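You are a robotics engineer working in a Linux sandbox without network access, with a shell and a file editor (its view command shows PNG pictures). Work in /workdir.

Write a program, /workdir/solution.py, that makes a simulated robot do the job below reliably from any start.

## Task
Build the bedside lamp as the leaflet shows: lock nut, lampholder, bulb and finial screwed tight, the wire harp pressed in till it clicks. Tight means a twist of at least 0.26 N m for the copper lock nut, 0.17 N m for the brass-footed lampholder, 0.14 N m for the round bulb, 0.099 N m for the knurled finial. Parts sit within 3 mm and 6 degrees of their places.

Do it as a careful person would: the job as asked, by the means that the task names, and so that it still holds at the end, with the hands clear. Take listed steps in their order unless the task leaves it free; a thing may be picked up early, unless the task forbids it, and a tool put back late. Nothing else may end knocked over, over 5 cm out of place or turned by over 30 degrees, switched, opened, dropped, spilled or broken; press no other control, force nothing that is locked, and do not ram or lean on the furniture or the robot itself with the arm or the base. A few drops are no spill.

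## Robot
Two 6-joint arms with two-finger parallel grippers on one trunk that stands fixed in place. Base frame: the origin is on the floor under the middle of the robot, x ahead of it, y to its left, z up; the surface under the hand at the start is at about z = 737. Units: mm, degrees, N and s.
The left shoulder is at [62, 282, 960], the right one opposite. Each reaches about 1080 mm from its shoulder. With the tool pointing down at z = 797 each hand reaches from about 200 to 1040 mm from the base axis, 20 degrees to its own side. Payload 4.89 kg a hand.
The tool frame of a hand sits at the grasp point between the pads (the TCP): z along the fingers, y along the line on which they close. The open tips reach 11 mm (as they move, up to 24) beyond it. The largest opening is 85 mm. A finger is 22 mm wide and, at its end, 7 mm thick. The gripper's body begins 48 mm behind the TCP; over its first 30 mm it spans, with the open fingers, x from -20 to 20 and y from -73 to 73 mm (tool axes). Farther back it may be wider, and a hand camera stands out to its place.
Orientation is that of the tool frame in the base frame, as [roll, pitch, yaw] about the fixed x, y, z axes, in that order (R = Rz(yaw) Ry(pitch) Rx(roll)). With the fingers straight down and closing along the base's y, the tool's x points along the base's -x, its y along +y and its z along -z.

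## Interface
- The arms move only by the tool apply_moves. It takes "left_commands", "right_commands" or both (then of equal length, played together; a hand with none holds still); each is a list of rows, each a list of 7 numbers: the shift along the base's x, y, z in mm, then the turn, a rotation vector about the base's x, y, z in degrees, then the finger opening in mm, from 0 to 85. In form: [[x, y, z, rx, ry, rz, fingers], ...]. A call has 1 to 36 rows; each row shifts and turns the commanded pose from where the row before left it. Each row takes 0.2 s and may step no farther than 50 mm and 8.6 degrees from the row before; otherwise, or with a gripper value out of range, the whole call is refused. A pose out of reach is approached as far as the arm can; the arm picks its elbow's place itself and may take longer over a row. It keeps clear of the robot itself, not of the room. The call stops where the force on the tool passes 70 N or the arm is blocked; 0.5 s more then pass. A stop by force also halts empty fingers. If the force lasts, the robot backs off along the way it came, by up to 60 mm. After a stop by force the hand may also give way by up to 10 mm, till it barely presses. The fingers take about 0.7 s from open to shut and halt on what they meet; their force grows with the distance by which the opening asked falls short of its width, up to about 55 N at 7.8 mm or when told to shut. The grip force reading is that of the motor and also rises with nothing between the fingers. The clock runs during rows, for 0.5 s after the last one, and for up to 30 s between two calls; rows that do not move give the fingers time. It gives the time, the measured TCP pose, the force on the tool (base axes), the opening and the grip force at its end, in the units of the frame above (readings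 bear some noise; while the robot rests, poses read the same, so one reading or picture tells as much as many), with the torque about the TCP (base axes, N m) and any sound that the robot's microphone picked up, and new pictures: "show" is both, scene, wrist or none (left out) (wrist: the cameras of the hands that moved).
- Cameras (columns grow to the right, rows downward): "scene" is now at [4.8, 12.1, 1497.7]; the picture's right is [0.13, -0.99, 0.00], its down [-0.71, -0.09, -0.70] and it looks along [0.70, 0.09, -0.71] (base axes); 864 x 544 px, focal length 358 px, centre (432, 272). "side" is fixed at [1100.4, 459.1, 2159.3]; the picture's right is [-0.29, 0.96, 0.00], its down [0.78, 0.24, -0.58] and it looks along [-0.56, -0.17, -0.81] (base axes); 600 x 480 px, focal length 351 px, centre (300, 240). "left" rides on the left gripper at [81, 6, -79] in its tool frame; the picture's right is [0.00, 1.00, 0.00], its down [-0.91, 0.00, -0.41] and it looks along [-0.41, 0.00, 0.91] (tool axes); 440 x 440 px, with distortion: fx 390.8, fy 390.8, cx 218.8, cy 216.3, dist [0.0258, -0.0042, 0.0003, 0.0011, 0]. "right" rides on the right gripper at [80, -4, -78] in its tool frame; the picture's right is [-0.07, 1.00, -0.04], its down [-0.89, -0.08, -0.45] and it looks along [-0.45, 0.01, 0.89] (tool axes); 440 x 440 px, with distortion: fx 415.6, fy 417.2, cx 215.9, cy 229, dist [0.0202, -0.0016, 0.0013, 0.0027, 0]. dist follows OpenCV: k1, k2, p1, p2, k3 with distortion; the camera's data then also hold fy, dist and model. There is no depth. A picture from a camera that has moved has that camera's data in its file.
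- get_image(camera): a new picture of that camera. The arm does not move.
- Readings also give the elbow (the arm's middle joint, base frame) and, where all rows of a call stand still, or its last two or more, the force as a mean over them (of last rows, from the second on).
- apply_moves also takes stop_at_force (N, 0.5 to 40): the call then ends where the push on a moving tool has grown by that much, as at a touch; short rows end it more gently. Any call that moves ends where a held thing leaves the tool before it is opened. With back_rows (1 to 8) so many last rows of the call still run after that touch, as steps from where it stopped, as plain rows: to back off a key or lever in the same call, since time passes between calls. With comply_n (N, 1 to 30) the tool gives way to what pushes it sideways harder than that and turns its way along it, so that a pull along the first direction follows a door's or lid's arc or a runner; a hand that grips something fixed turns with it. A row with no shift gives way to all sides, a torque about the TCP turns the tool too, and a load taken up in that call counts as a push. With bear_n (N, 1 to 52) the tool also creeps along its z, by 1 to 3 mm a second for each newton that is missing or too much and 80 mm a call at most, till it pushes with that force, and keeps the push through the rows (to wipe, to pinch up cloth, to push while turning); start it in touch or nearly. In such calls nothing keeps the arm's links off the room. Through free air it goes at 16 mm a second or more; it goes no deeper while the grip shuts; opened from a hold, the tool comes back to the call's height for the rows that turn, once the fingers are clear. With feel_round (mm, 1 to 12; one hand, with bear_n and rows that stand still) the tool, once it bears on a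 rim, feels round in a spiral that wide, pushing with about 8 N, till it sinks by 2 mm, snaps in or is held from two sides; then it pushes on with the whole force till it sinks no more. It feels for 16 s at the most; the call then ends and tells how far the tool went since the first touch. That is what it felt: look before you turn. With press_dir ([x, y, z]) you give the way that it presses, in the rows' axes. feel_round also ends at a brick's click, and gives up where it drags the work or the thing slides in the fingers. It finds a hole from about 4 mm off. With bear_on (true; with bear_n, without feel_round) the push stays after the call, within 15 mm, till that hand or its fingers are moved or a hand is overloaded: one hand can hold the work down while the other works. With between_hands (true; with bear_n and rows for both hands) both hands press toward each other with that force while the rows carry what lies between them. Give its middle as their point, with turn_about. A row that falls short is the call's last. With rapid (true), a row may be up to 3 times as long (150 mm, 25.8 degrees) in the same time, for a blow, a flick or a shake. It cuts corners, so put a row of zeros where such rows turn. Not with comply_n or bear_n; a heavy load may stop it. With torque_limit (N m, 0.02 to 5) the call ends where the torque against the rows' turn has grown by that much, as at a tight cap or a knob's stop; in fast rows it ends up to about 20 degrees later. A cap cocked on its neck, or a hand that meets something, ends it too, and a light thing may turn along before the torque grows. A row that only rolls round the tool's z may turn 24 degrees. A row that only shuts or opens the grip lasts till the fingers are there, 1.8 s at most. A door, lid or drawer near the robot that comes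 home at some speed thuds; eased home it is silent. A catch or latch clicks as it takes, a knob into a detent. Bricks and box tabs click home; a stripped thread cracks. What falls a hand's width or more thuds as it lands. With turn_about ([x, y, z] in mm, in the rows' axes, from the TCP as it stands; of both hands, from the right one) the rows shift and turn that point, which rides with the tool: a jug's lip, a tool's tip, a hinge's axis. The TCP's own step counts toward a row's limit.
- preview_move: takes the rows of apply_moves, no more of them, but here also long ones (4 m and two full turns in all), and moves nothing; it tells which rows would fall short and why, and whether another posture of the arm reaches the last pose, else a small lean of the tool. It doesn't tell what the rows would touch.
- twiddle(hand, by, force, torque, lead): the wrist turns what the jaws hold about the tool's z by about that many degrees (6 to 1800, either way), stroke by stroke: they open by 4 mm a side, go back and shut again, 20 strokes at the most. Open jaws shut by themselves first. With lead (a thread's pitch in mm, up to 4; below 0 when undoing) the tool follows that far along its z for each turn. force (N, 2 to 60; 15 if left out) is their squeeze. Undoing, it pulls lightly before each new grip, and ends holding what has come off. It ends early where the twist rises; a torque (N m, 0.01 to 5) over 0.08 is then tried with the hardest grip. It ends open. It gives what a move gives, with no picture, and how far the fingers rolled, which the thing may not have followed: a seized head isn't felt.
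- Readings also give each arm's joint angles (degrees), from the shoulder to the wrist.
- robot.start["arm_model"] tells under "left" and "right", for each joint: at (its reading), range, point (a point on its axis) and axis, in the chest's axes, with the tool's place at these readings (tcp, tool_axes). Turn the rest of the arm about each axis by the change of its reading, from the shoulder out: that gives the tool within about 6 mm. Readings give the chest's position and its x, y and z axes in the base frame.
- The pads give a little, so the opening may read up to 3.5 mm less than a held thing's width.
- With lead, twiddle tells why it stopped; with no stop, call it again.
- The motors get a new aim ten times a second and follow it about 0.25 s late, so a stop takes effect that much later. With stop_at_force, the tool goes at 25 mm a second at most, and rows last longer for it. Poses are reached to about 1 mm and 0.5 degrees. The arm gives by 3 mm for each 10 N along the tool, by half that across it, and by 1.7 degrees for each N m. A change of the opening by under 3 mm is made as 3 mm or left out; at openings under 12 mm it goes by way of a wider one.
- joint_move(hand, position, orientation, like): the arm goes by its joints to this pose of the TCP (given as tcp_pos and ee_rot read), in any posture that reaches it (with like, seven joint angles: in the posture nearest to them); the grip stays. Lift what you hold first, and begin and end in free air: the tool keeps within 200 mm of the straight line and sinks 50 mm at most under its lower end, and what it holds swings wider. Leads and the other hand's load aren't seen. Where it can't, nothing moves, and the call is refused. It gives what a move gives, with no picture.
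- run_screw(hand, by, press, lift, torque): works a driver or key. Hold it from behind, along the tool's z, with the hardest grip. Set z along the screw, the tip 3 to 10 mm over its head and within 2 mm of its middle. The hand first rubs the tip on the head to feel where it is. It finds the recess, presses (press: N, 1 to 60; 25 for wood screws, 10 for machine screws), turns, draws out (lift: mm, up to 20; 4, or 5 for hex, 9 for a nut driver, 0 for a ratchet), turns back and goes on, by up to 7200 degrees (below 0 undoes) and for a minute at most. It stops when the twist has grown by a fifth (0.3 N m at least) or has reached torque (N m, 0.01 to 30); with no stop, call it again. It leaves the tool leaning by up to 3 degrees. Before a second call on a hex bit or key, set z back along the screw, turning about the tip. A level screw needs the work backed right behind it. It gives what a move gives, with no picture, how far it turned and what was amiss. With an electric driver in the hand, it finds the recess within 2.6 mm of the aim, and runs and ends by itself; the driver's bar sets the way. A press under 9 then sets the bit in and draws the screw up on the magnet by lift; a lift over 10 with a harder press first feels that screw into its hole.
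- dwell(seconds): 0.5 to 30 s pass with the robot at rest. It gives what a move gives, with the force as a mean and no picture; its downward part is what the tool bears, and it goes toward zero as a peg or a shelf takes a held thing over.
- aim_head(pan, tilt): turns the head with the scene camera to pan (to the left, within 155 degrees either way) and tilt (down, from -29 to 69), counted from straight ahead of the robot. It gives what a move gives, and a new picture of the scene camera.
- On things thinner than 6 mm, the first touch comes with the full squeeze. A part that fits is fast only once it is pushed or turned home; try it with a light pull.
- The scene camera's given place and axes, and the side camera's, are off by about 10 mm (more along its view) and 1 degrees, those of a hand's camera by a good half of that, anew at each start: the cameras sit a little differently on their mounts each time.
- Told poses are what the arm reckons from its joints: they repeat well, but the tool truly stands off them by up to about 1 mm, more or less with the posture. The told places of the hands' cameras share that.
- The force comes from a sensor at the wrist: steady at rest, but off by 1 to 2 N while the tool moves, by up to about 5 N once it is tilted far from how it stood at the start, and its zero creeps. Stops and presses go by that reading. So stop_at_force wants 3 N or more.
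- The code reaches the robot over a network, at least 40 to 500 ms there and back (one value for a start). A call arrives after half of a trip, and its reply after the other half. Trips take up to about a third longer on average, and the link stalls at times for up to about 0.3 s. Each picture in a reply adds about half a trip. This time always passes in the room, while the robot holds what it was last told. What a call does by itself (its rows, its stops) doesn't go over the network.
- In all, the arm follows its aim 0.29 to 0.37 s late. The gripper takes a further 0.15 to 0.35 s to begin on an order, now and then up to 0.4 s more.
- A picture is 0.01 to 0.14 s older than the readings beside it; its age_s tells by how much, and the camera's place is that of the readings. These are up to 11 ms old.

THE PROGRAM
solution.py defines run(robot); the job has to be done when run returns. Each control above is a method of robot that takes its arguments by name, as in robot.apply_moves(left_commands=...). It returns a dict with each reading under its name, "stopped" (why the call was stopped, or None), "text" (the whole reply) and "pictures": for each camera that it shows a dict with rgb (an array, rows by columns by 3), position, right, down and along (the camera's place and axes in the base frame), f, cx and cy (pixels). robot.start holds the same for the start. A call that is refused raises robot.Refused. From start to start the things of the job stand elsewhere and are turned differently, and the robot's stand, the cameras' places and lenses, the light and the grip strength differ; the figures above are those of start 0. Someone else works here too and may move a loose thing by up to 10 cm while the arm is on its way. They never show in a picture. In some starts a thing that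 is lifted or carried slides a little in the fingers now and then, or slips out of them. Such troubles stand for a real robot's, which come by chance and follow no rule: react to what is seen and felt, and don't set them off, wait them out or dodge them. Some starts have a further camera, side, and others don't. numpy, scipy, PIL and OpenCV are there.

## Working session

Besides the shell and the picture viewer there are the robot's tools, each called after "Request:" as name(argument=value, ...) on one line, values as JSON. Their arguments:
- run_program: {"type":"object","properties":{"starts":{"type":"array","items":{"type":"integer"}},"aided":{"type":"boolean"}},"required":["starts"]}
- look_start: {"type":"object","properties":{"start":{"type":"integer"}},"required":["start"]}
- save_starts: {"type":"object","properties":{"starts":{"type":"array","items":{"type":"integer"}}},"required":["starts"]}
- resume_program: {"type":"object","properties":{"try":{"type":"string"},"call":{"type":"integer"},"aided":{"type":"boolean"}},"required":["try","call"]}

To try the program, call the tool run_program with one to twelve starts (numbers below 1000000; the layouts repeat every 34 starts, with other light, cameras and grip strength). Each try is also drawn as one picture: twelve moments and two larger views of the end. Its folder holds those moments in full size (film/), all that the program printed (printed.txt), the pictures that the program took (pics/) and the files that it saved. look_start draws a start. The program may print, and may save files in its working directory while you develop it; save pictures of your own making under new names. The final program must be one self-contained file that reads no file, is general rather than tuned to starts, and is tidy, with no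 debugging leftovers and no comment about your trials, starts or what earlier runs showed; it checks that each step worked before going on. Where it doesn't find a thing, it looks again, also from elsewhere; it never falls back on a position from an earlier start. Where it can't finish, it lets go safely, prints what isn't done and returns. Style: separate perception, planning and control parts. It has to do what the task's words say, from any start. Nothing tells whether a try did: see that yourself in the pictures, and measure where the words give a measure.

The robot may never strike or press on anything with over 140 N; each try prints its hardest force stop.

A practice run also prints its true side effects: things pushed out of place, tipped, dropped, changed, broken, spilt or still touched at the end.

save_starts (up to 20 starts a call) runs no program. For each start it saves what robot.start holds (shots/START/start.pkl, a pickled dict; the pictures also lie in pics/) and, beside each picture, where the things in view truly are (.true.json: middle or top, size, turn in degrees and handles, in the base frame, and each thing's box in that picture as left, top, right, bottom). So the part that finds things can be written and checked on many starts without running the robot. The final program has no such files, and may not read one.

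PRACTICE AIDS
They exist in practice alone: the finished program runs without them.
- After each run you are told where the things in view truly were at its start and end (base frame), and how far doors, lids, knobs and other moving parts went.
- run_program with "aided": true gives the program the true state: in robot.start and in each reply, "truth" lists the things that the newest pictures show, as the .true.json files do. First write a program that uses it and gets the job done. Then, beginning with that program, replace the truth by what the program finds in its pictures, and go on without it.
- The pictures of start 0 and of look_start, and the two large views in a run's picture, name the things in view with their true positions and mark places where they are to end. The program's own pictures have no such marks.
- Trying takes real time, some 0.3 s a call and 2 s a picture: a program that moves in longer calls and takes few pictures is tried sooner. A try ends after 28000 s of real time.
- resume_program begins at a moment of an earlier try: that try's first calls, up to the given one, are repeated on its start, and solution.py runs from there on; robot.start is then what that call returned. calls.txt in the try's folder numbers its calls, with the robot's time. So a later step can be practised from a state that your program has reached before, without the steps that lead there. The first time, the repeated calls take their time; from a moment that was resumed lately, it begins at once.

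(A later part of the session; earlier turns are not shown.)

```bash
cd /workdir && python3 dev/build.py plain && wc -l solution.py src/*.py && ls runs | tail -5 && nproc
```

```text
unused local ring in lathe
unused local sharp in lathe
unused local side in genexpr
unused local yaw in genexpr
unused local tip in finger_boxes
unused local half in finger_boxes
unused local elbow in posture
unused local faint in _slopes
unused local ray in of
unused local taken in find
unused local standing in refine
unused local anew in refine
unused local yaws in find_on_lamp
unused local inward in way_points
unused local ahead in plan_sightings
unused local aside in plan_sightings
unused local side in plan_sightings
unused local pose in survey_poses
unused local start in roll
unused local readings in __init__
unused local height in sweep
unused: {'Step'}
long lines: [510, 971, 1046, 1160, 1187, 1749, 1799, 1987, 2143, 2550]
  2554 solution.py
   134 src/00_head.py
   367 src/10_models.py
   753 src/20_perception.py
   552 src/30_planning.py
   286 src/40_control.py
   462 src/50_job.py
  5108 total
020_start40
020_start41
020_start43
021_start43
022_start43
2
```

```bash
cd /workdir && cat src/50_job.py
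```

```text
# ======================================================================================
# The job
# ======================================================================================

ATTEMPTS = 9  # at each step
BUMPS = 1  # how often an arm may run into something before the job is given up
SEARCH_ORDER = ('shade', 'harp', 'cup', 'barrel', 'ball', 'cone', 'nut', 'ring', 'bulb', 'lampholder', 'saddle',
                'sleeve', 'finial')  # the most telling first, so that they are not taken for others


class Job:
    def __init__(self, robot):
        readings = dict(robot.start)
        self.arms = {hand: Arm(robot, readings, hand) for hand in SIDES}
        self.scene = Scene()
        self.steps = list(STEPS)  # those still to do
        self.mounted = None  # the part of the present step, once it is on the lamp
        self.threaded = False  # whether its thread has been felt to hold it
        self.at_lamp = False  # whether the lamp has been worked on since it was last checked
        self.last_seen = None  # where a part was when it went missing
        self.harp_home = None
        self.bumps = 0

    # ---- Moving about

    def travel(self, arm, goal, opening=None):
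        """Takes the arm to a pose, after the other has made way unless it holds something."""
        other = self.arms[other_hand(arm.hand)]
        if not other.grasp and length(other.pose.p - parking(other.hand).p) > 10:
            self.drive(other, parking(other.hand))
        self.drive(arm, goal, opening)

    def drive(self, arm, goal, opening=None):
        other = self.arms[other_hand(arm.hand)]
        legs = plan_route(Terrain(self.scene), arm.hand, arm.aim, goal, opening or arm.opening,
                          arm.grasp and arm.grasp.held, posture(other.hand, other.pose, slack=180).spheres)
        if not legs:
            raise Snag(f'the {arm.hand} hand has no free way')
        if opening and abs(opening - arm.fingers) > 2:
            if len(legs) > 1 and legs[0].plumb:
                arm.follow([legs.pop(0)])
            arm.set_fingers(opening)
        arm.follow(legs, 0.75 if arm.grasp else 1)
        if arm.grasp and not arm.holds(arm.grasp.width):
            raise Snag(f'the {arm.grasp.held.kind.name} has slipped')

    def rise(self, arm):
        """Lifts the hand straight up to where it can look at what is under it."""
        rise = max((up for up in range(15, HOVER + 1, 10) if posture(arm.hand, arm.pose.shifted(Z * up), 3)), default=10)
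        arm.follow([Leg(arm.aim, arm.aim.shifted(Z * rise))], 0.5)

    def look_from(self, hand, poses):
        views = []
        for pose in poses:
            self.travel(self.arms[hand], pose, WIDE_OPEN)
            views.append(self.arms[hand].look())
        return views

    def look_at(self, target, distance, tilts=(-15, 10, 35), count=2):
        return self.look_from(*plan_looks(self.scene, target, distance, tilts, count))

    def sweep(self):
        """Pictures of the whole kit."""
        top = max((thing.points[:, 2].max() for thing in self.scene.things(self.scene.leaflet)), default=0)
        height = max(self.scene.table + 310, top + 40)
        return [view for hand in ('right', 'left') for view in self.look_from(hand, survey_poses(hand, height))]

    # ---- Finding things

    def survey(self):
        """Calibrates the cameras and finds the table, the fixtures, the lamp's foot and the parts."""
        scene = self.scene = Scene()
        views = self.sweep()
        by_camera = {arm.camera: [view for view in views if view.camera is arm.camera] for arm in self.arms.values()}
        spots = np.vstack([calibrate(*pair) for pair in by_camera.items()])
        for pair in by_camera.items():
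            balance(*pair)
        scene.leaflet = find_leaflet(spots, scene.table)
        search = Search(views, scene.things())
        score, scene.lamp = search.find(KINDS['foot'], scene, (0,), Freedom((15, 15, 10), scale=0.04))
        if score < LIKELY:
            raise Snag("the lamp's foot is not to be seen")
        scene.table, scene.scale = scene.lamp.pose.p[2], scene.lamp.scale
        search.claim(scene.lamp)
        score, scene.block = search.find(KINDS['block'], scene, (0,))
        if score < LIKELY:
            raise Snag("the harp's block is not to be seen")
        search.claim(scene.block)
        doubtful = [scene.loose.index(thing) for thing in self.collect(search, fallen=False)]
        scene.refine(by_camera)
        scene.surroundings = Terrain.around(scene.bench)
        self.confirm([scene.loose[i] for i in doubtful])
        self.restock()

    def missing(self):
        """The kinds of the parts that are still needed and whose place is not known."""
        known = [*self.scene.loose, self.mounted, *(arm.load for arm in self.arms.values())]
        lacking = Counter(step.kind for step in self.steps) - Counter(thing.kind for thing in known if thing)
        return sorted(lacking.elements(), key=lambda kind: SEARCH_ORDER.index(kind.name))

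    def collect(self, search, fallen):
        """Adds the missing parts that the search finds to the scene; returns those of which it is not sure."""
        doubtful = []
        for kind in self.missing():
            score, thing = harp_in(self.scene.block, search.sight) if kind.name == 'harp' else (0, None)
            if score < LIKELY:
                score, thing = search.find(kind, self.scene, kind.rests + kind.fallen * fallen)
            if score > LIKELY:
                self.scene.swap(None, thing)
                if score > SURE:
                    search.claim(thing)
                if score <= SURE or kind.name == 'bulb':
                    doubtful.append(thing)
        return doubtful

    def confirm(self, doubtful):
        """Looks closely at doubtful finds, and keeps what bears the look."""
        scene = self.scene
        for thing in doubtful:
            views = self.look_at(thing.middle, 170, count=3)
            search = Search(views, scene.things(*doubtful))
            score, found = search.find(thing.kind, scene, thing.kind.rests + thing.kind.fallen, hints=[thing])
            borne_out = score > CONFIRMED and length(found.middle - thing.middle) < 25
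            scene.swap(thing, found if borne_out or score > SURE + 0.1 else None)
            if not borne_out:
                scene.mistaken.append(thing)

    def restock(self):
        """Finds the missing parts: round where one was last seen, then all over the table, then from closer by."""
        scene = self.scene
        rounds = [self.sweep] + [partial(self.look_at, spot, 240) for spot in search_spots(scene)]
        if self.last_seen is not None:
            rounds.insert(0, partial(self.look_at, np.r_[self.last_seen[:2], scene.table], 330, count=3))
        for take_views in rounds:
            if self.missing():
                search = Search(take_views(), scene.things())
                for _ in range(3):
                    doubtful = self.collect(search, fallen=True)
                    self.confirm(doubtful)
                    if not doubtful:
                        break
        self.last_seen, scene.mistaken = None, []
        if self.missing():
            raise Snag(f'the {self.missing()[0].name} is not to be seen')

    def recount(self):
        """Forgets the parts that are no longer seen where they were."""
        scene, views = self.scene, self.sweep()
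        for thing in scene.loose:
            scene.swap(thing, sight_resting(Sight(views, scene.things(thing)), thing))

    def check_lamp(self, step):
        """Finds the lamp again, and the present step's part if that is on it."""
        scene = self.scene
        views = self.look_at(scene.lamp.place(Z * (step.landing + step.kind.shape.height)), 240, (30, 10), 3)
        backing, lamp = locate_lamp(Sight(views, scene.things(scene.lamp)), scene.lamp)
        if backing < BACKED / 2:
            backing, lamp = Search(self.sweep(), scene.things(scene.lamp)).find(scene.lamp.kind, scene, (0,))
        if backing < BACKED / 2:
            raise Snag('the lamp does not stand where it can be seen')
        scene.lamp = lamp
        self.mounted, self.at_lamp = find_on_lamp(Sight(views, [lamp]), scene, step, self.threaded), False

    def inspect(self, step, arm, home=False):
        """Lifts the hand off the part on the lamp and makes sure that this sits where it should."""
        scene = self.scene
        self.rise(arm)
        self.mounted = find_on_lamp(Sight([arm.look()], [scene.lamp]), scene, step, self.threaded)
        if not sits_right(scene, step, self.mounted, home):
            self.check_lamp(step)
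        if not sits_right(scene, step, self.mounted, home):
            raise Snag(f'the {step.kind.name} does not sit in its place')

    # ---- Handling parts

    def take(self, grasp):
        """Hovers over a part, aims afresh by what it sees there, and grips it; returns the arm."""
        scene, arm, thing = self.scene, self.arms[grasp.hand], grasp.thing
        self.travel(arm, grasp.tool.shifted(Z * HOVER), grasp.opening)
        seen = sight_resting(Sight([arm.look()], scene.things(thing)), thing)
        if thing is scene.lamp:
            self.at_lamp, scene.lamp = True, seen or thing
        else:
            scene.swap(thing, seen)
        self.last_seen = thing.middle
        grasp = seen and length(seen.handle - thing.handle) < 6 and regrasp(grasp, seen, scene.table)
        if not grasp or Leg(arm.pose, grasp.tool).steps(1e9, 12) > 1:
            raise Snag(f'the {thing.kind.name} is not where it was')
        scene.fumbled.append(grasp.tool)
        arm.close_on(grasp)
        scene.fumbled.pop()
        scene.swap(seen, None)
        if thing.kind.name == 'harp' and not self.harp_home and not seen.lying:
            self.harp_home = seen.pose
        return arm

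    def sight_load(self, arm, views):
        backing, held = locate_held(views, arm.grasp.held)
        if backing > BACKED:
            arm.grasp = replace(arm.grasp, held=held)

    def leave(self, arm, expected):
        """Lets go of the part and looks whether it rests as expected."""
        scene = self.scene
        arm.let_go()
        self.last_seen = expected.middle
        self.rise(arm)
        scene.swap(None, sight_resting(Sight([arm.look()], scene.things()), expected))

    def set_down(self, arm, goal):
        self.travel(arm, arm.grasp.tool_for(goal).shifted(Z * 30))
        self.sight_load(arm, [arm.look()])
        arm.settle(arm.grasp.tool_for(goal).shifted(Z * 25))
        arm.feel(arm.aim.shifted(-Z * 29), slowly=9)
        self.leave(arm, comes_to_rest(arm.load, self.scene.table))

    def shift(self, move):
        """Moves a part to another spot, or turns it where it lies by closing the fingers on it."""
        arm = self.take(move.grasp)
        if move.goal:
            self.rise(arm)
            self.set_down(arm, move.goal)
        else:
            self.leave(arm, arm.load)

    def put_back(self, arm):
        """Frees a hand: what the lamp holds fast stays there, the harp goes into its block, the rest on a free spot."""
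        scene, load = self.scene, arm.load
        arm.rest()
        if load.kind.name == 'foot' or arm.empty or (self.at_lamp and arm.feel(arm.aim.shifted(Z * 12), slowly=12)):
            self.last_seen = load.middle
            arm.let_go()
        elif load.kind.name == 'harp' and self.harp_home:
            mouth = self.harp_home.shifted(Z * (BLOCK.height - HARP_IN_BLOCK[2]) * scene.scale)
            self.travel(arm, arm.grasp.tool_for(mouth).shifted(Z * 12))
            self.sight_load(arm, [arm.look()])
            enter(arm, mouth, 6)
            lower(arm, self.harp_home.p[2])
            self.leave(arm, arm.load)
        else:
            terrain = Terrain(scene)
            rest = comes_to_rest(arm.grasp.thing, scene.table)
            options = plan_set_down(terrain, free_spots(scene, terrain, arm.hand, load.reach), arm.grasp, rest.pose.R)
            self.set_down(arm, options[0][1] if options else arm.grasp.thing.pose)

    def make_room(self, thing):
        """Frees a part that no hand can get at: holds the harp aside, or moves a neighbour well away."""
        scene = self.scene
        near = neighbours(scene, thing)
        for other in near:
            moves = other.kind.name == 'harp' and plan_harp_aside(scene, other, thing)
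            if moves:
                helper = self.take(moves[0].grasp)
                self.rise(helper)
                self.travel(helper, helper.grasp.tool_for(moves[0].goal))
                self.shift(moves[1])
                return self.put_back(helper)
        for other in near:
            move = other.kind.name != 'harp' and plan_shifting(
                scene, plan_grasps(scene, other), lambda after, moved: moved not in neighbours(after, thing))
            if move:
                return self.shift(move)
        self.last_seen = thing.middle
        scene.swap(thing, None)
        raise Snag(f'no hand can get at the {thing.kind.name}')

    def clear_away(self, parts):
        """Moves one of the parts to a free spot, or makes room for that."""
        move = next(filter(None, (plan_shifting(self.scene, plan_grasps(self.scene, part)) for part in parts)), None)
        if move:
            self.shift(move)
        else:
            self.make_room(parts[0])

    # ---- Building

    def bring_lamp_near(self, clear_way):
        """Draws the lamp to where a hand can work on it from above; moves parts out of its way only if asked to."""
        scene = self.scene
        for _ in range(12):
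            if reach_of(scene.lamp.pose.p)[0] < WORKING_REACH:
                break
            self.restock()
            site, in_way = plan_site(scene)
            if site is None or (in_way and not clear_way):
                break
            scene.site = site
            if in_way:
                self.clear_away(in_way)
            else:
                self.slide_lamp(site)
        scene.site = None

    def slide_lamp(self, site):
        scene = self.scene
        grasp = plan_sliding(scene, site)
        if not grasp:
            raise Snag('no hand can move the lamp')
        arm = self.take(grasp)
        height = arm.pose.p[2]
        arm.shift(Z * 9)
        blocked = arm.feel(arm.aim.shifted(level(site - scene.lamp.pose.p)), force=3 * TOUCH)
        arm.shift(Z * (height - arm.aim.p[2]))
        scene.lamp = scene.lamp.at(Pose(np.r_[arm.load.handle[:2], scene.lamp.pose.p[2]], scene.lamp.pose.R))
        arm.let_go()
        self.rise(arm)
        if blocked:
            raise Snag('the lamp met something on its way')
        self.at_lamp = False

    def fetch(self, step):
        """Gets the step's part into a hand so that it can go on the lamp; returns the arm."""
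        scene = self.scene
        for _ in range(8):
            self.restock()
            parts = [thing for thing in scene.loose if thing.kind is step.kind]
            moves = [move for move in (plan_part(scene, step, part) for part in parts) if move]
            move = min(moves, key=lambda option: (option.goal is not None, option.grasp.cost), default=None)
            if move and not move.goal and not move.grasp.nudges:
                arm = self.take(move.grasp)
                self.rise(arm)
                return arm
            if move:
                self.shift(move)
            elif reach_of(scene.lamp.pose.p)[0] > WORKING_REACH and plan_grasps(scene, parts[0]):
                self.bring_lamp_near(clear_way=True)
            else:
                self.make_room(parts[0])
        raise Snag(f'the {step.kind.name} cannot be brought into a good grip')

    def sight_lamp(self, arm, views):
        """Updates the lamp's place and the part's place in the hand from the same pictures."""
        scene = self.scene
        self.sight_load(arm, views[-2:] if len(views) < 3 else views[-1:])
        backing, lamp = locate_lamp(Sight(views), scene.lamp)
        if backing < BACKED:
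            raise Snag('the lamp is not where it was')
        scene.lamp = lamp

    def put_on(self, step, arm):
        """Brings the held part over the lamp, lines it up by sight, sets it on and lets go."""
        scene, kind = self.scene, step.kind
        cost, yaw = plan_seating(scene, Terrain(scene), step, arm.grasp)
        if cost == np.inf:
            raise Snag(f'the {kind.name} lies badly in the hand')
        views = []
        for pose in plan_sightings(scene, arm.grasp, scene.on_lamp(kind, step.entry, yaw)):
            self.travel(arm, pose)
            views.append(arm.look())
        self.at_lamp = True
        self.sight_lamp(arm, views)
        self.travel(arm, arm.grasp.tool_for(scene.on_lamp(kind, scene.lamp.shape.height + 25, yaw).pose))
        if scene.lamp.shape.height > step.entry + 10:
            if arm.feel(arm.grasp.tool_for(scene.on_lamp(kind, step.entry + 9, yaw).pose), slowly=0):
                raise Snag(f'the {kind.name} met the lamp too early')
            self.sight_lamp(arm, views + [arm.look()])
        mouth = scene.on_lamp(kind, step.entry, yaw).pose
        if kind.perches:
            start_thread(arm, mouth, step.thread)
            self.threaded = True
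        else:
            enter(arm, mouth, 5)
            height = scene.on_lamp(kind, step.landing).pose.p[2]
            if kind.name != 'harp':
                lower(arm, height)
            elif not press_till_click(arm, height):
                raise Snag('the harp did not click')
        arm.let_go()
        self.inspect(step, arm)

    def screw_home(self, step):
        """Centres a hand on the part that rests on its thread and screws it tight."""
        scene, thread = self.scene, step.thread
        grasp = plan_screwing(scene, self.mounted)
        arm = self.arms[grasp.hand]
        self.at_lamp = True
        self.travel(arm, grasp.tool.turned(turn(-Z * 110), grasp.tool.p).shifted(Z * 35), grasp.opening + 20)
        views = [arm.look()]
        for _ in range(2):
            arm.roll(-120, 23)
            arm.rest()
            views.append(arm.look())
        part = centre_on_lamp(Sight(views), scene, self.mounted)
        grasp = plan_screwing(scene, part)
        arm.set_fingers(grasp.opening)
        arm.settle(Pose(grasp.tool.p + Z * 35, tool_axes(tool_yaw(arm.pose))))
        if arm.feel(Pose(grasp.tool.p, arm.pose.R)):
            raise Snag(f'the hand met something above the {step.kind.name}')
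        arm.settle(Pose(grasp.tool.p, tool_axes(tool_yaw(arm.pose))))
        self.threaded = False
        twist = screw_down(arm, grasp, thread, thread.travel / thread.pitch * 360 - START_TURN * step.kind.perches)
        self.threaded = True
        arm.set_fingers(grasp.opening)
        self.inspect(step, arm, home=True)
        print(f'The {step.kind.name} is tight at {twist:.2f} N m.')

    def build(self, step):
        """Carries out one step of the leaflet, from wherever an earlier attempt left it."""
        scene = self.scene
        if self.mounted and not sits_right(scene, step, self.mounted):
            scene.swap(None, self.mounted)
            self.mounted = None
        if not self.mounted:
            if not scene.lamp.kind.period:
                self.bring_lamp_near(clear_way=step.kind.name == 'saddle')
            for _ in range(4):
                self.restock()
                parts = shut_in(scene, step)
                if not parts:
                    break
                self.clear_away(parts)
            self.put_on(step, self.fetch(step))
        if step.thread:
            self.screw_home(step)
        scene.lamp = scene.lamp_with(step.kind, step.seat, self.mounted.pose.R)
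        self.steps, self.mounted, self.threaded, self.at_lamp = self.steps[1:], None, False, False

    def free_hands(self):
        for arm in sorted(self.arms.values(), key=lambda one: bool(one.grasp and one.load.kind.name == 'harp')):
            if arm.grasp:
                self.put_back(arm)
            elif arm.fingers < arm.opening - 1:
                arm.set_fingers(arm.opening + FINGER_ROOM)

    def persist(self, action):
        """Tries an action till it works, putting things in order between the attempts; tells whether it did."""
        for attempt in range(ATTEMPTS):
            try:
                self.free_hands()
                if attempt % 3 == 2:
                    self.recount()
                if self.at_lamp:
                    self.check_lamp(self.steps[0])
                action()
                return True
            except Snag as snag:
                print(f'Snag: {snag}.')
                self.bumps += isinstance(snag, Bump)
                if self.bumps > BUMPS:
                    break
        return False

    def withdraw(self):
        """Lets go of everything and takes the hands clear."""
        for action in (self.free_hands, *(partial(self.drive, arm, parking(hand)) for hand, arm in self.arms.items())):
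            try:
                action()
            except Snag as snag:
                print(f'Snag while clearing the hands: {snag}.')

    def run(self):
        going = self.persist(self.survey)
        while going and self.steps:
            going = self.persist(partial(self.build, self.steps[0]))
        self.withdraw()
        print('Not done: ' + ', '.join(step.kind.name for step in self.steps) + '.' if self.steps else 'The lamp is built.')


def run(robot):
    Job(robot).run()
```

```bash
cd /workdir && cat src/40_control.py && (time timeout 500 dev/py dev/dry.py m 125 132) 2>&1 | tail -20
```

```text
# ======================================================================================
# Control
# ======================================================================================

TOUCH = 4  # the push at which a careful move stops
START_TURN = 100  # by how much a part is turned on to its thread before it is let go
SPIRAL = [np.zeros(3)] + [heading(yaw) * radius for radius, count in ((1.6, 6), (3.2, 10))
                          for yaw in np.arange(count) * 360 / count]


class Snag(Exception):
    """Something did not go as planned; the job looks again and retries."""


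class Bump(Snag):
    """An arm ran into something unforeseen."""


class Arm:
    """One arm with its gripper and its camera."""

    MOST_ROWS = 36

    def __init__(self, robot, readings, hand):
        self.robot, self.readings, self.hand = robot, readings, hand
        self.camera = Camera()
        self.aim = self.pose  # the pose asked for; the tool stands off it by what it presses with
        self.fingers = WIDE_OPEN  # the opening asked for
        self.grasp = None  # how it holds what it carries

    def _read(self, name):
        return np.array(self.readings[f'{self.hand}_{name}'], float)

    @property
    def pose(self):
        return Pose(self._read('tcp_pos'), Rotation.from_euler('xyz', self._read('ee_rot'), degrees=True).as_matrix())

    @property
    def opening(self):
        return float(np.clip(self._read('grip_width'), 0, WIDE_OPEN))

    @property
    def force(self):
        return self._read('contact_force')

    @property
    def twist(self):
        return self._read('wrist_torque')[2]

    @property
    def load(self):
        """What it carries, in the base frame."""
        return self.grasp and self.grasp.held.at(self.pose @ self.grasp.held.pose)

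    def heard(self, sound):
        return any(sound in line for line in self.readings['text'].splitlines() if 'heard' in line)

    def look(self):
        picture = self.robot.get_image(camera=self.hand)['pictures'][self.hand]
        return View(picture, self.camera, self.pose, self.opening, self.load)

    def play(self, path, **limits):
        """Steps through the poses, a row each; tells whether one of the limits stopped it."""
        for chunk in itertools.batched(path, self.MOST_ROWS):
            rows = []
            for pose in chunk:
                step = np.round(np.r_[pose.p - self.aim.p, turn_vector(pose.R @ self.aim.R.T), self.fingers], 1)
                self.aim = Pose(self.aim.p + step[:3], turn(step[3:6]) @ self.aim.R)
                rows.append(step.tolist())
            try:
                self.readings.update(self.robot.apply_moves(**{f'{self.hand}_commands': rows}, **limits))
                reason = self.readings['stopped'] or ('out of reach' in self.readings['text'] and 'out of reach')
            except self.robot.Refused as refusal:
                reason = f'a move was refused ({refusal})'
            if reason:
                self.aim = self.pose
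                if 'asked' in reason and limits:
                    return True
                raise (Bump if 'its limit' in reason or 'blocked' in reason else Snag)(reason)
        return False

    def rest(self):
        """Stands still for a moment; returns the mean force."""
        self.play([self.aim] * 3)
        return self.force

    def set_fingers(self, opening):
        self.fingers = float(np.clip(opening, 0, WIDE_OPEN))
        self.play([self.aim])

    @property
    def empty(self):
        return self.opening < self.fingers + 1.4

    def holds(self, width):
        return not self.empty and abs(self.opening - width) < 2.5 + 0.06 * width

    def follow(self, legs, pace=1.0):
        """Runs along the legs through free air, easing into and out of each."""
        path = []
        for leg in legs:
            count = int(np.ceil(leg.steps((25 if leg.plumb else 42) * pace, 8 * pace)))
            speeds = np.r_[0.3, 0.7, np.ones(max(count - 2, 0)), 0.7, 0.3, 0]
            path += [leg.at(share) for share in np.cumsum(speeds) / speeds.sum()]
        self.play(path)
        if length(self.pose.p - self.aim.p) > 8:
            self.aim = self.pose
            raise Snag('the arm fell short of a pose')
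        self.settle(path[-1])

    def settle(self, goal):
        """Makes a short move through free air, and corrects it if the tool ends off the goal."""
        for _ in range(2):
            leg = Leg(self.aim, goal)
            if leg.steps(0.2, 0.2) > 1:
                self.play([*map(leg.at, np.linspace(0, 1, int(leg.steps(6, 4)) + 2)[1:]), goal])
            if Leg(self.pose, goal).steps(1.1, 1.0) < 1:
                break
            self.aim = self.pose

    def shift(self, way):
        """Moves the aim, whether or not the tool is free to follow."""
        self.play([self.aim.shifted(way * share) for share in (*np.linspace(0, 1, int(length(way) / 4) + 2)[1:], 1, 1)])

    def feel(self, goal, slowly=4, force=TOUCH):
        """Moves straight to the goal, the last stretch slowly; tells whether it touched something first."""
        leg = Leg(self.aim, goal)
        distance = max(length(goal.p - leg.start.p), 0.1)
        marks = np.r_[np.arange(0, distance - slowly, 4.5), np.arange(max(distance - slowly, 0), distance, 1), distance]
        return self.play([*map(leg.at, marks[1:] / distance), goal], stop_at_force=force)

    def give(self, force):
        """The shift of the aim that adds this force to what the tool exerts, by the arm's springiness."""
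        axis = self.pose.axis
        return 0.17 * (force + axis * (axis @ force))

    def ease(self, free):
        """Yields to what the hand holds till the force is back at its free value."""
        for _ in range(5):
            if length(self.force - free) < 1.8:
                break
            self.shift(1.1 * self.give(self.force - free))

    def roll(self, angle, rate, pitch=0.0, aside=0.0, **limits):
        """Turns clockwise, seen from above, by at most `rate` a row, sinking by the pitch for each turn.

        The axis is the tool's own, or lies so far aside along the pads.
        """
        start = self.aim
        return self.play([start.turned(turn(-Z * done), start(X * aside)).shifted(-Z * pitch * done / 360)
                          for done in np.linspace(0, angle, int(abs(angle) / rate) + 2)[1:]], **limits)

    @property
    def wound(self):
        return wound(self.hand, self.pose)

    def close_on(self, grasp):
        """Comes down on a part from where it hovers and grips it."""
        self.settle(Pose(np.r_[grasp.tool.p[:2], self.aim.p[2]], grasp.tool.R))
        if self.feel(grasp.tool):
            short = self.pose.p[2] - grasp.tool.p[2]
            self.shift(Z * 2)
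            if short > 2.5:
                raise Snag(f'the hand met something above the {grasp.thing.kind.name}')
        else:
            self.settle(grasp.tool)
        self.set_fingers(grasp.width - grasp.thing.kind.squeeze)
        if not grasp.nudges and not self.holds(grasp.width):
            self.set_fingers(grasp.opening)
            raise Snag(f'the fingers did not close on the {grasp.thing.kind.name}')
        self.grasp = grasp

    def let_go(self):
        grasp, self.grasp = self.grasp, None
        self.set_fingers(grasp.opening)


def enter(arm, mouth, depth):
    """Feeds the held part in by this depth from the pose at which it meets its counterpart, feeling round if it must."""
    for offset in SPIRAL:
        tool = arm.grasp.tool_for(mouth.shifted(offset))
        arm.settle(tool.shifted(Z * 3))
        if not arm.feel(tool.shifted(-Z * depth), slowly=depth + 3) or arm.pose.p[2] < tool.p[2] - 0.7 * depth:
            return
        if arm.pose.p[2] > tool.p[2] + 2.5:
            mouth = mouth.shifted(Z * 1.5)
        arm.shift(Z * 3)
    raise Snag(f'the {arm.grasp.held.kind.name} does not go in')


def lower(arm, height):
    """Lowers the held part along what it is on till it rests at this height, yielding where it binds."""
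    free = arm.rest()
    for attempt in range(8):
        arm.feel(arm.aim.shifted(Z * (height - 2.5 - arm.load.pose.p[2])), slowly=7)
        if arm.load.pose.p[2] < height + 2 + min(attempt, 2):
            break
        arm.shift(-Z)
        binding = level(arm.force - free)
        arm.shift(Z + arm.give(binding) + 0.4 * unit(binding))


def press_till_click(arm, height, most=58):
    """Presses the held part straight down toward this height, ever harder; tells whether it clicked."""
    free, clicked = arm.rest(), False
    for _ in range(25):
        resistance = arm.force - free
        if clicked or resistance[2] > most or arm.load.pose.p[2] < height - 4:
            break
        arm.shift(arm.give(-Z * 5 + 0.6 * level(resistance) * (resistance[2] > 3)))
        clicked = arm.heard('snap') or arm.heard('click')
    arm.shift(arm.give(arm.force - free))
    return clicked


def start_thread(arm, mouth, thread):
    """Sets the held part on its thread and turns it under a light push, till a light pull shows that it holds."""
    for offset in SPIRAL[:7]:
        tool = arm.grasp.tool_for(mouth.shifted(offset))
        arm.settle(tool.shifted(Z * 4))
        free = arm.rest()
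        if not arm.feel(tool.shifted(-Z * 8), slowly=12):
            break
        arm.shift(Z * (arm.give(arm.force - free)[2] - 1))
        arm.roll(START_TURN, 8, thread.pitch, aside=level(arm.load.pose.p - arm.pose.p) @ arm.pose.R[:, 0])
        arm.ease(free)
        arm.shift(Z * 2.2)
        if (free - arm.force)[2] > 2.2:
            return arm.ease(free)
        arm.shift(Z * 2)
        arm.roll(-START_TURN, 8)
    raise Snag(f'the thread does not take the {arm.grasp.held.kind.name}')


def centre_by_touch(arm, grasp):
    """Closes on a part of the lamp from two sides in turn, and each time yields till the lamp stands free."""
    for angle in (90, 0):
        arm.set_fingers(grasp.width + 7)
        arm.roll(angle - ROLL_LIMIT - arm.wound, 23)
        free = arm.rest()
        arm.set_fingers(grasp.width - 4)
        arm.rest()
        arm.ease(free)


def tighten(arm, grasp, thread):
    """Turns a seated part on in small steps till it is well tight; returns the twist that two steps in a row reached.

    The hand leans on the lamp meanwhile, so that the foot stays put. No torque limit is used here,
    as the wrist turns back a little after such a stop.
    """
    arm.set_fingers(grasp.width + 7)
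    arm.roll(min(0, ROLL_LIMIT - 110 - arm.wound), 23)
    arm.rest()
    free, twists, reached = arm.twist, [0], 0
    arm.set_fingers(grasp.width - (6 if grasp.thing.kind.rolls else WIDE_OPEN))
    arm.shift(-Z * thread.lean)
    while reached < 1.4 * thread.tight + 0.12 and len(twists) * thread.nudge < (100 if reached > 0.06 else 30):
        arm.roll(thread.nudge, 4)
        twists.append(arm.twist - free)
        reached = max(reached, min(twists[-2:]))
    arm.shift(Z * thread.lean)
    return reached


def screw_down(arm, grasp, thread, expected):
    """Screws a part down stroke by stroke, slowly from two thirds of the expected turn on; returns the final twist."""
    centre_by_touch(arm, grasp)
    turned = 0
    for _ in range(int(expected / (2 * ROLL_LIMIT)) + 7):
        arm.set_fingers(grasp.width + 7)
        arm.roll(-ROLL_LIMIT - arm.wound, 23)
        arm.set_fingers(grasp.width - 4)
        if not arm.holds(grasp.width):
            raise Snag(f'the {grasp.thing.kind.name} is not between the fingers')
        pitch = thread.pitch * (turned < expected)
        quick = np.clip(0.67 * expected - turned, 0, 2 * ROLL_LIMIT)
        seated = any(arm.roll(angle, rate, pitch, torque_limit=0.08)
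                     for angle, rate in ((quick, 23), (2 * ROLL_LIMIT - quick, 8)) if angle > 1)
        turned += arm.wound + ROLL_LIMIT
        twist = tighten(arm, grasp, thread) if seated else 0
        if twist > 1.3 * thread.tight:
            return twist
    raise Snag(f'the {grasp.thing.kind.name} does not get tight')
125 ok 1009s/44 |cup L40 <mv> {cup is not where it was} L0[foo] R40 |bar L55[har] R25 R45 |fin R110 <mv> {finial is not where it was} R110 L85 L0
132 ok 980s/39 |bar L0[foo] L45 <mv> {barrel is not where it was} R45 |con L30 <mv> {cone is not where it was} L25 |sle L0 <mv> {sleeve is not where it was} L0 |bul L25 <mv> {bulb is not where it was} R20 |fin R85 <mv> {finial is not where it was} R85 L10 L0

real	0m44.952s
user	1m23.815s
sys	0m0.418s
```

```bash
cd /workdir && (timeout 500 dev/py dev/dry.py s 107 108 2>&1 | tail -5; timeout 300 dev/py dev/dry.py n 44 45 2>&1 | tail) && cat dev/build.py && cat dev/hooks.py 2>/dev/null | head -150
```

```text
107 ok 1009s/38 |bar R45 <slip0> {held thing left tool} R45 |rin L0[foo] R40 |con L45 <slip180> {held thing left tool} L130 R50 |fin R128~ R128 R88 R0
108 ok 991s/40 |cup L40 <slip0> {held thing left tool} L40 <slip0> {held thing left tool} R40 |sle L10[foo] R0 |bul R61 LOAD-block@close_on.set_fingers LOAD-block@rise.follow |fin L120 L80 L0
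44 ok 900s/34 |sad L120[lam] L0[foo] R0 |bul R79 HAND-block@close_on.set_fingers LOAD-block@close_on.set_fingers HAND-block@rise.follow LOAD-block@rise.follow 
45 ok 1033s/47 |rin L10[foo] R40 |lam L35[har] R70~ L35[har] R75 R50 L0 
"""usage: build.py [plain | dev [stop=NAME] [state=FILE]]"""
import sys,glob,base64,re,symtable,builtins
src=''.join(open(f).read() for f in sorted(glob.glob('/workdir/src/*.py')))
a=dict(x.split('=') for x in sys.argv[2:])
if sys.argv[1]=='dev':
    st=a.get('state');call=int(re.search(r'state(\d+)',st).group(1)) if st else 0
    src+=open('/workdir/dev/hooks.py').read()+f"\n_STOP={a.get('stop')!r}\n_CALL={call}\n_STATE={base64.b64encode(open(st,'rb').read()) if st else None!r}\n"
    if st: print('resume at call',call)
top=symtable.symtable(src,'solution.py','exec');defined={s.get_name() for s in top.get_symbols() if s.is_assigned() or s.is_imported() or s.is_namespace()};used=set()
def walk(t):
    for s in t.get_symbols():
        if s.is_referenced() and (s.is_global() or t is top):
            used.add(s.get_name())
            if s.get_name() not in defined and not hasattr(builtins,s.get_name()): print('UNDEFINED',s.get_name(),'in',t.get_name())
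        elif t is not top and t.get_type()=='function' and s.is_assigned() and not s.is_referenced() and s.get_name()!='_' and not any(s.get_name() in [q.get_name() for q in c.get_symbols()] for c in t.get_children()): print('unused local',s.get_name(),'in',t.get_name())
    for c in t.get_children(): walk(c)
walk(top)
if sys.argv[1]=='plain': print('unused:',defined-used-{'run'}); print('long lines:',[i+1 for i,l in enumerate(src.splitlines()) if len(l)>120])
open('/workdir/solution.py','w').write(src)


# ======== development hooks (not part of the final program) ========
import pickle as _pk, traceback as _tb, time as _tm, io as _io, zlib as _zl, base64 as _b64
np.set_printoptions(suppress=True, precision=1, linewidth=200)
_NAMES={'round lamp foot':'foot','brass foot cup':'cup','maple barrel':'barrel','brass ring':'ring','glazed ball':'ball','walnut cone':'cone','black neck sleeve':'sleeve','harp saddle':'saddle','linen shade':'shade','copper lock nut':'nut','brass-footed lampholder':'lampholder','round bulb':'bulb','wire harp':'harp','knurled finial':'finial'}
class _D: n=0; f=None; truth=[]; clock=0; depth=0; looks=[]; job=None
def _log(*a):
    if _D.f is None: _D.f=open('log.txt','w',buffering=1)
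    import re
    print(_D.n,f'{_D.clock:.0f}',re.sub(r' *\]',']',re.sub(r'\[ ','[',re.sub(' +',' ',' '.join(map(str,a))))).replace('. ',' ').replace('.]',']'),file=_D.f)
def _fp(p): return f'{p.p} ax{np.round(p.axis*57.3,1)} yaw{bearing(p.R[:,0]):.1f}'
def _cmp(th):
    if th is None: return 'None'
    s=f'{th.kind.name} mid{th.middle} tilt{th.tilt:.1f} dir{bearing(th.pose.R[:,2 if th.lying else 0]):.0f}'
    c=[t for t in _D.truth if _NAMES.get(t['name'])==th.kind.name]
    if c:
        t=min(c,key=lambda t:length(np.array(t['centre'])-th.middle))
        s+=f" ERR{th.middle-t['centre']} Ttilt{t.get('tilt')} Tyaw{t.get('yaw')}"
    return s
class _Rob:
    def __init__(s,r): s._r=r; s.start=r.start; s.Refused=r.Refused
    def __getattr__(s,name):
        f=getattr(s._r,name)
        def call(**k):
            try: r=f(**k)
            except Exception as e:
                _log('REFUSED',name,e,k); raise
            _D.n+=1; _D.clock=r.get('clock',_D.clock)
            if name=='get_image': _D.truth=r.get('truth') or []
            else:
                hs=[h for h in SIDES if h+'_commands' in k] or [k.get('hand','left')]
                for h in hs:
                    rows=np.array(k.get(h+'_commands',[[0]*7])); o={a:b for a,b in k.items() if 'commands' not in a}
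                    x=[l for l in r['text'].splitlines() if any(w in l for w in('heard','reach','short','slid'))]
                    _log(f"    {h[0]}{len(rows):2d} d{rows[:,:6].sum(0)} g{rows[-1,6]} {' '.join(a[:4]+str(b) for a,b in o.items())} -> {np.array(r[h+'_tcp_pos'])} F{np.array(r[h+'_contact_force'])} Tz{r[h+'_wrist_torque'][2]:.2f} w{r[h+'_grip_width']} {r[h+'_gripper_force']}N",('STOP:'+r['stopped'][11:].replace('hand): the ','')[:45]) if r['stopped'] else '',*x)
            return r
        return call
_STATIC={id(v):('K',k) for k,v in KINDS.items()}
_STATIC.update({id(v):('S',i) for i,v in enumerate(STEPS)})
_STATIC.update({id(v.shape):('H',k) for k,v in KINDS.items()})
_STATIC.update({id(h):('O',(k,i)) for k,v in KINDS.items() for i,h in enumerate(v.holds)})
class _P(_pk.Pickler):
    def persistent_id(s,o):
        if isinstance(o,_Rob): return ('R',0)
        if isinstance(o,type) and globals().get(o.__name__) is o and o.__module__==Pose.__module__: return ('C',o.__name__)
        return _STATIC.get(id(o))
class _U(_pk.Unpickler):
    robot=None
    def persistent_load(s,p):
        t,k=p
        return s.robot if t=='R' else globals()[k] if t=='C' else KINDS[k] if t=='K' else STEPS[k] if t=='S' else KINDS[k].shape if t=='H' else KINDS[k[0]].holds[k[1]]
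Thing.__getstate__=lambda s:{k:v for k,v in s.__dict__.items() if k not in('points','footprint')}
def _dumps(o):
    b=_io.BytesIO(); _P(b).dump(o); return _zl.compress(b.getvalue(),1)
def _loads(b,robot=None):
    u=_U(_io.BytesIO(_zl.decompress(b))); u.robot=robot; return u.load()
def _wrap(owner,name,before=None,after=None):
    f=globals().get(name) if owner is None else getattr(owner,name,None)
    if f is None: return
    def g(*a,**k):
        if before:
            m=before(*a,**k)
            if m is not None: _log('>',name,m)
        t=_tm.process_time()
        try: r=f(*a,**k)
        except Snag as e:
            if not getattr(e,'logged',0): _log('!!SNAG in',name,e); e.logged=1
            raise
        if after: _log('<',name,after(r,*a,**k),f'({_tm.process_time()-t:.1f}s)')
        return r
    if owner is None: globals()[name]=g
    else: setattr(owner,name,g)
def _fg(g): return g and f'{g.hand} {g.thing.kind.name} tool {_fp(g.tool)} lean{g.lean:.0f} cost{g.cost:.0f} held{g.held.pose.p}'
def _fm(m): return m and f'{_fg(m.grasp)} goal {m.goal and _fp(m.goal)}'
def _look(v,arm):
    _D.looks.append(dict(n=_D.n,hand=arm.hand,tool=arm.pose,opening=arm.opening,held=arm.grasp and arm.grasp.held.kind.name!='foot' and arm.grasp.held,truth=_D.truth)); return arm.hand
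def _save(job,tag):
    open(f'state{_D.n:04d}_{tag}.pk','wb').write(_dumps(job)); open('looks.pk','wb').write(_dumps(_D.looks))
def _build(job,step):
    _save(job,step.kind.name)
    if _STOP and step.kind.name==_STOP: raise KeyboardInterrupt
    return f'=========== {step.kind.name}'
def _scene(r,job,*a): return f'table {job.scene.table:.1f} scale {job.scene.scale:.3f}\n'+'\n'.join('        '+_cmp(t) for t in job.scene.things())
def _install():
    _wrap(Arm,'look',None,_look)
    _wrap(Job,'build',_build)
    _wrap(Job,'survey',lambda j:'',_scene)
    _wrap(Job,'take',lambda j,g:_fg(g))
    for n in 'put_on screw_home check_lamp put_back make_room slide_lamp set_down sweep withdraw'.split(): _wrap(Job,n,lambda *a,**k:'')
    _wrap(Job,'confirm',lambda j,d:[t.kind.name for t in d] or None)
    _wrap(Job,'sight_load',None,lambda r,j,arm,v:_cmp(arm.load))
    _wrap(Search,'find',None,lambda r,s,k,*a,**kk:f'{k.name} {r[0]:.2f} {_cmp(r[1])}')
    _wrap(Sight,'track',None,lambda r,s,t,*a,**k:f'{t.kind.name} backing {r[0]:.2f} hue {s.hue(r[1]):.2f} moved{r[1].handle-t.handle} turned{turn_vector(r[1].pose.R@t.pose.R.T)}')
    _wrap(None,'sight_resting',None,lambda r,*a:_cmp(r))
    _wrap(None,'locate_lamp',None,lambda r,s,l:f'{r[0]:.2f} moved{r[1].pose.p-l.pose.p} {_cmp(r[1])}')
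    _wrap(None,'find_on_lamp',None,lambda r,s,sc,st,*a:r and f'{s.backing(r):.2f} over seat {r.pose.p[2]-sc.on_lamp(st.kind,st.seat).pose.p[2]:.1f} {_cmp(r)}')
    _wrap(None,'centre_on_lamp',None,lambda r,s,sc,p:f'moved{r.pose.p-p.pose.p} {_cmp(r)}')
    _wrap(None,'plan_part',None,lambda r,*a:_fm(r))
    _wrap(None,'plan_site',None,lambda r,*a:f'{r[0]} {[t.kind.name for t in r[1]]}')
    _wrap(None,'enter',lambda arm,m,d:_fp(m),lambda r,arm,m,d:f'at {arm.load.pose.p-m.p}')
    _wrap(None,'lower',None,lambda r,arm,h:f'over {arm.load.pose.p[2]-h:.1f}')
    for n in 'centre_by_touch press_till_click start_thread tighten screw_down'.split(): _wrap(None,n,lambda *a,**k:'',lambda r,*a,**k:r)
def run(robot):
    _install(); rob=_Rob(robot); t0=_tm.time()
    if _STATE:
        _D.n=_CALL; job=_loads(_b64.b64decode(_STATE),rob); fresh=Job(rob)
        for k,v in fresh.__dict__.items(): job.__dict__.setdefault(k,v)
        for k,v in fresh.scene.__dict__.items(): job.scene.__dict__.setdefault(k,v)
        Job.survey=lambda j:None
        for h,arm in job.arms.items():
            for k,v in fresh.arms[h].__dict__.items(): arm.__dict__.setdefault(k,v)
    else: job=Job(rob)
    try: job.run()
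    except KeyboardInterrupt: print('stopped before',_STOP)
    except Exception: _log(_tb.format_exc()); print(_tb.format_exc()[-600:])
    finally:
        _save(job,'end'); print(f'calls {_D.n} clock {_D.clock:.0f} cpu {_tm.process_time():.0f}')
```

```bash
cd /workdir && python3 dev/build.py dev | grep -v "unused local"
```

```text
(no output)
```

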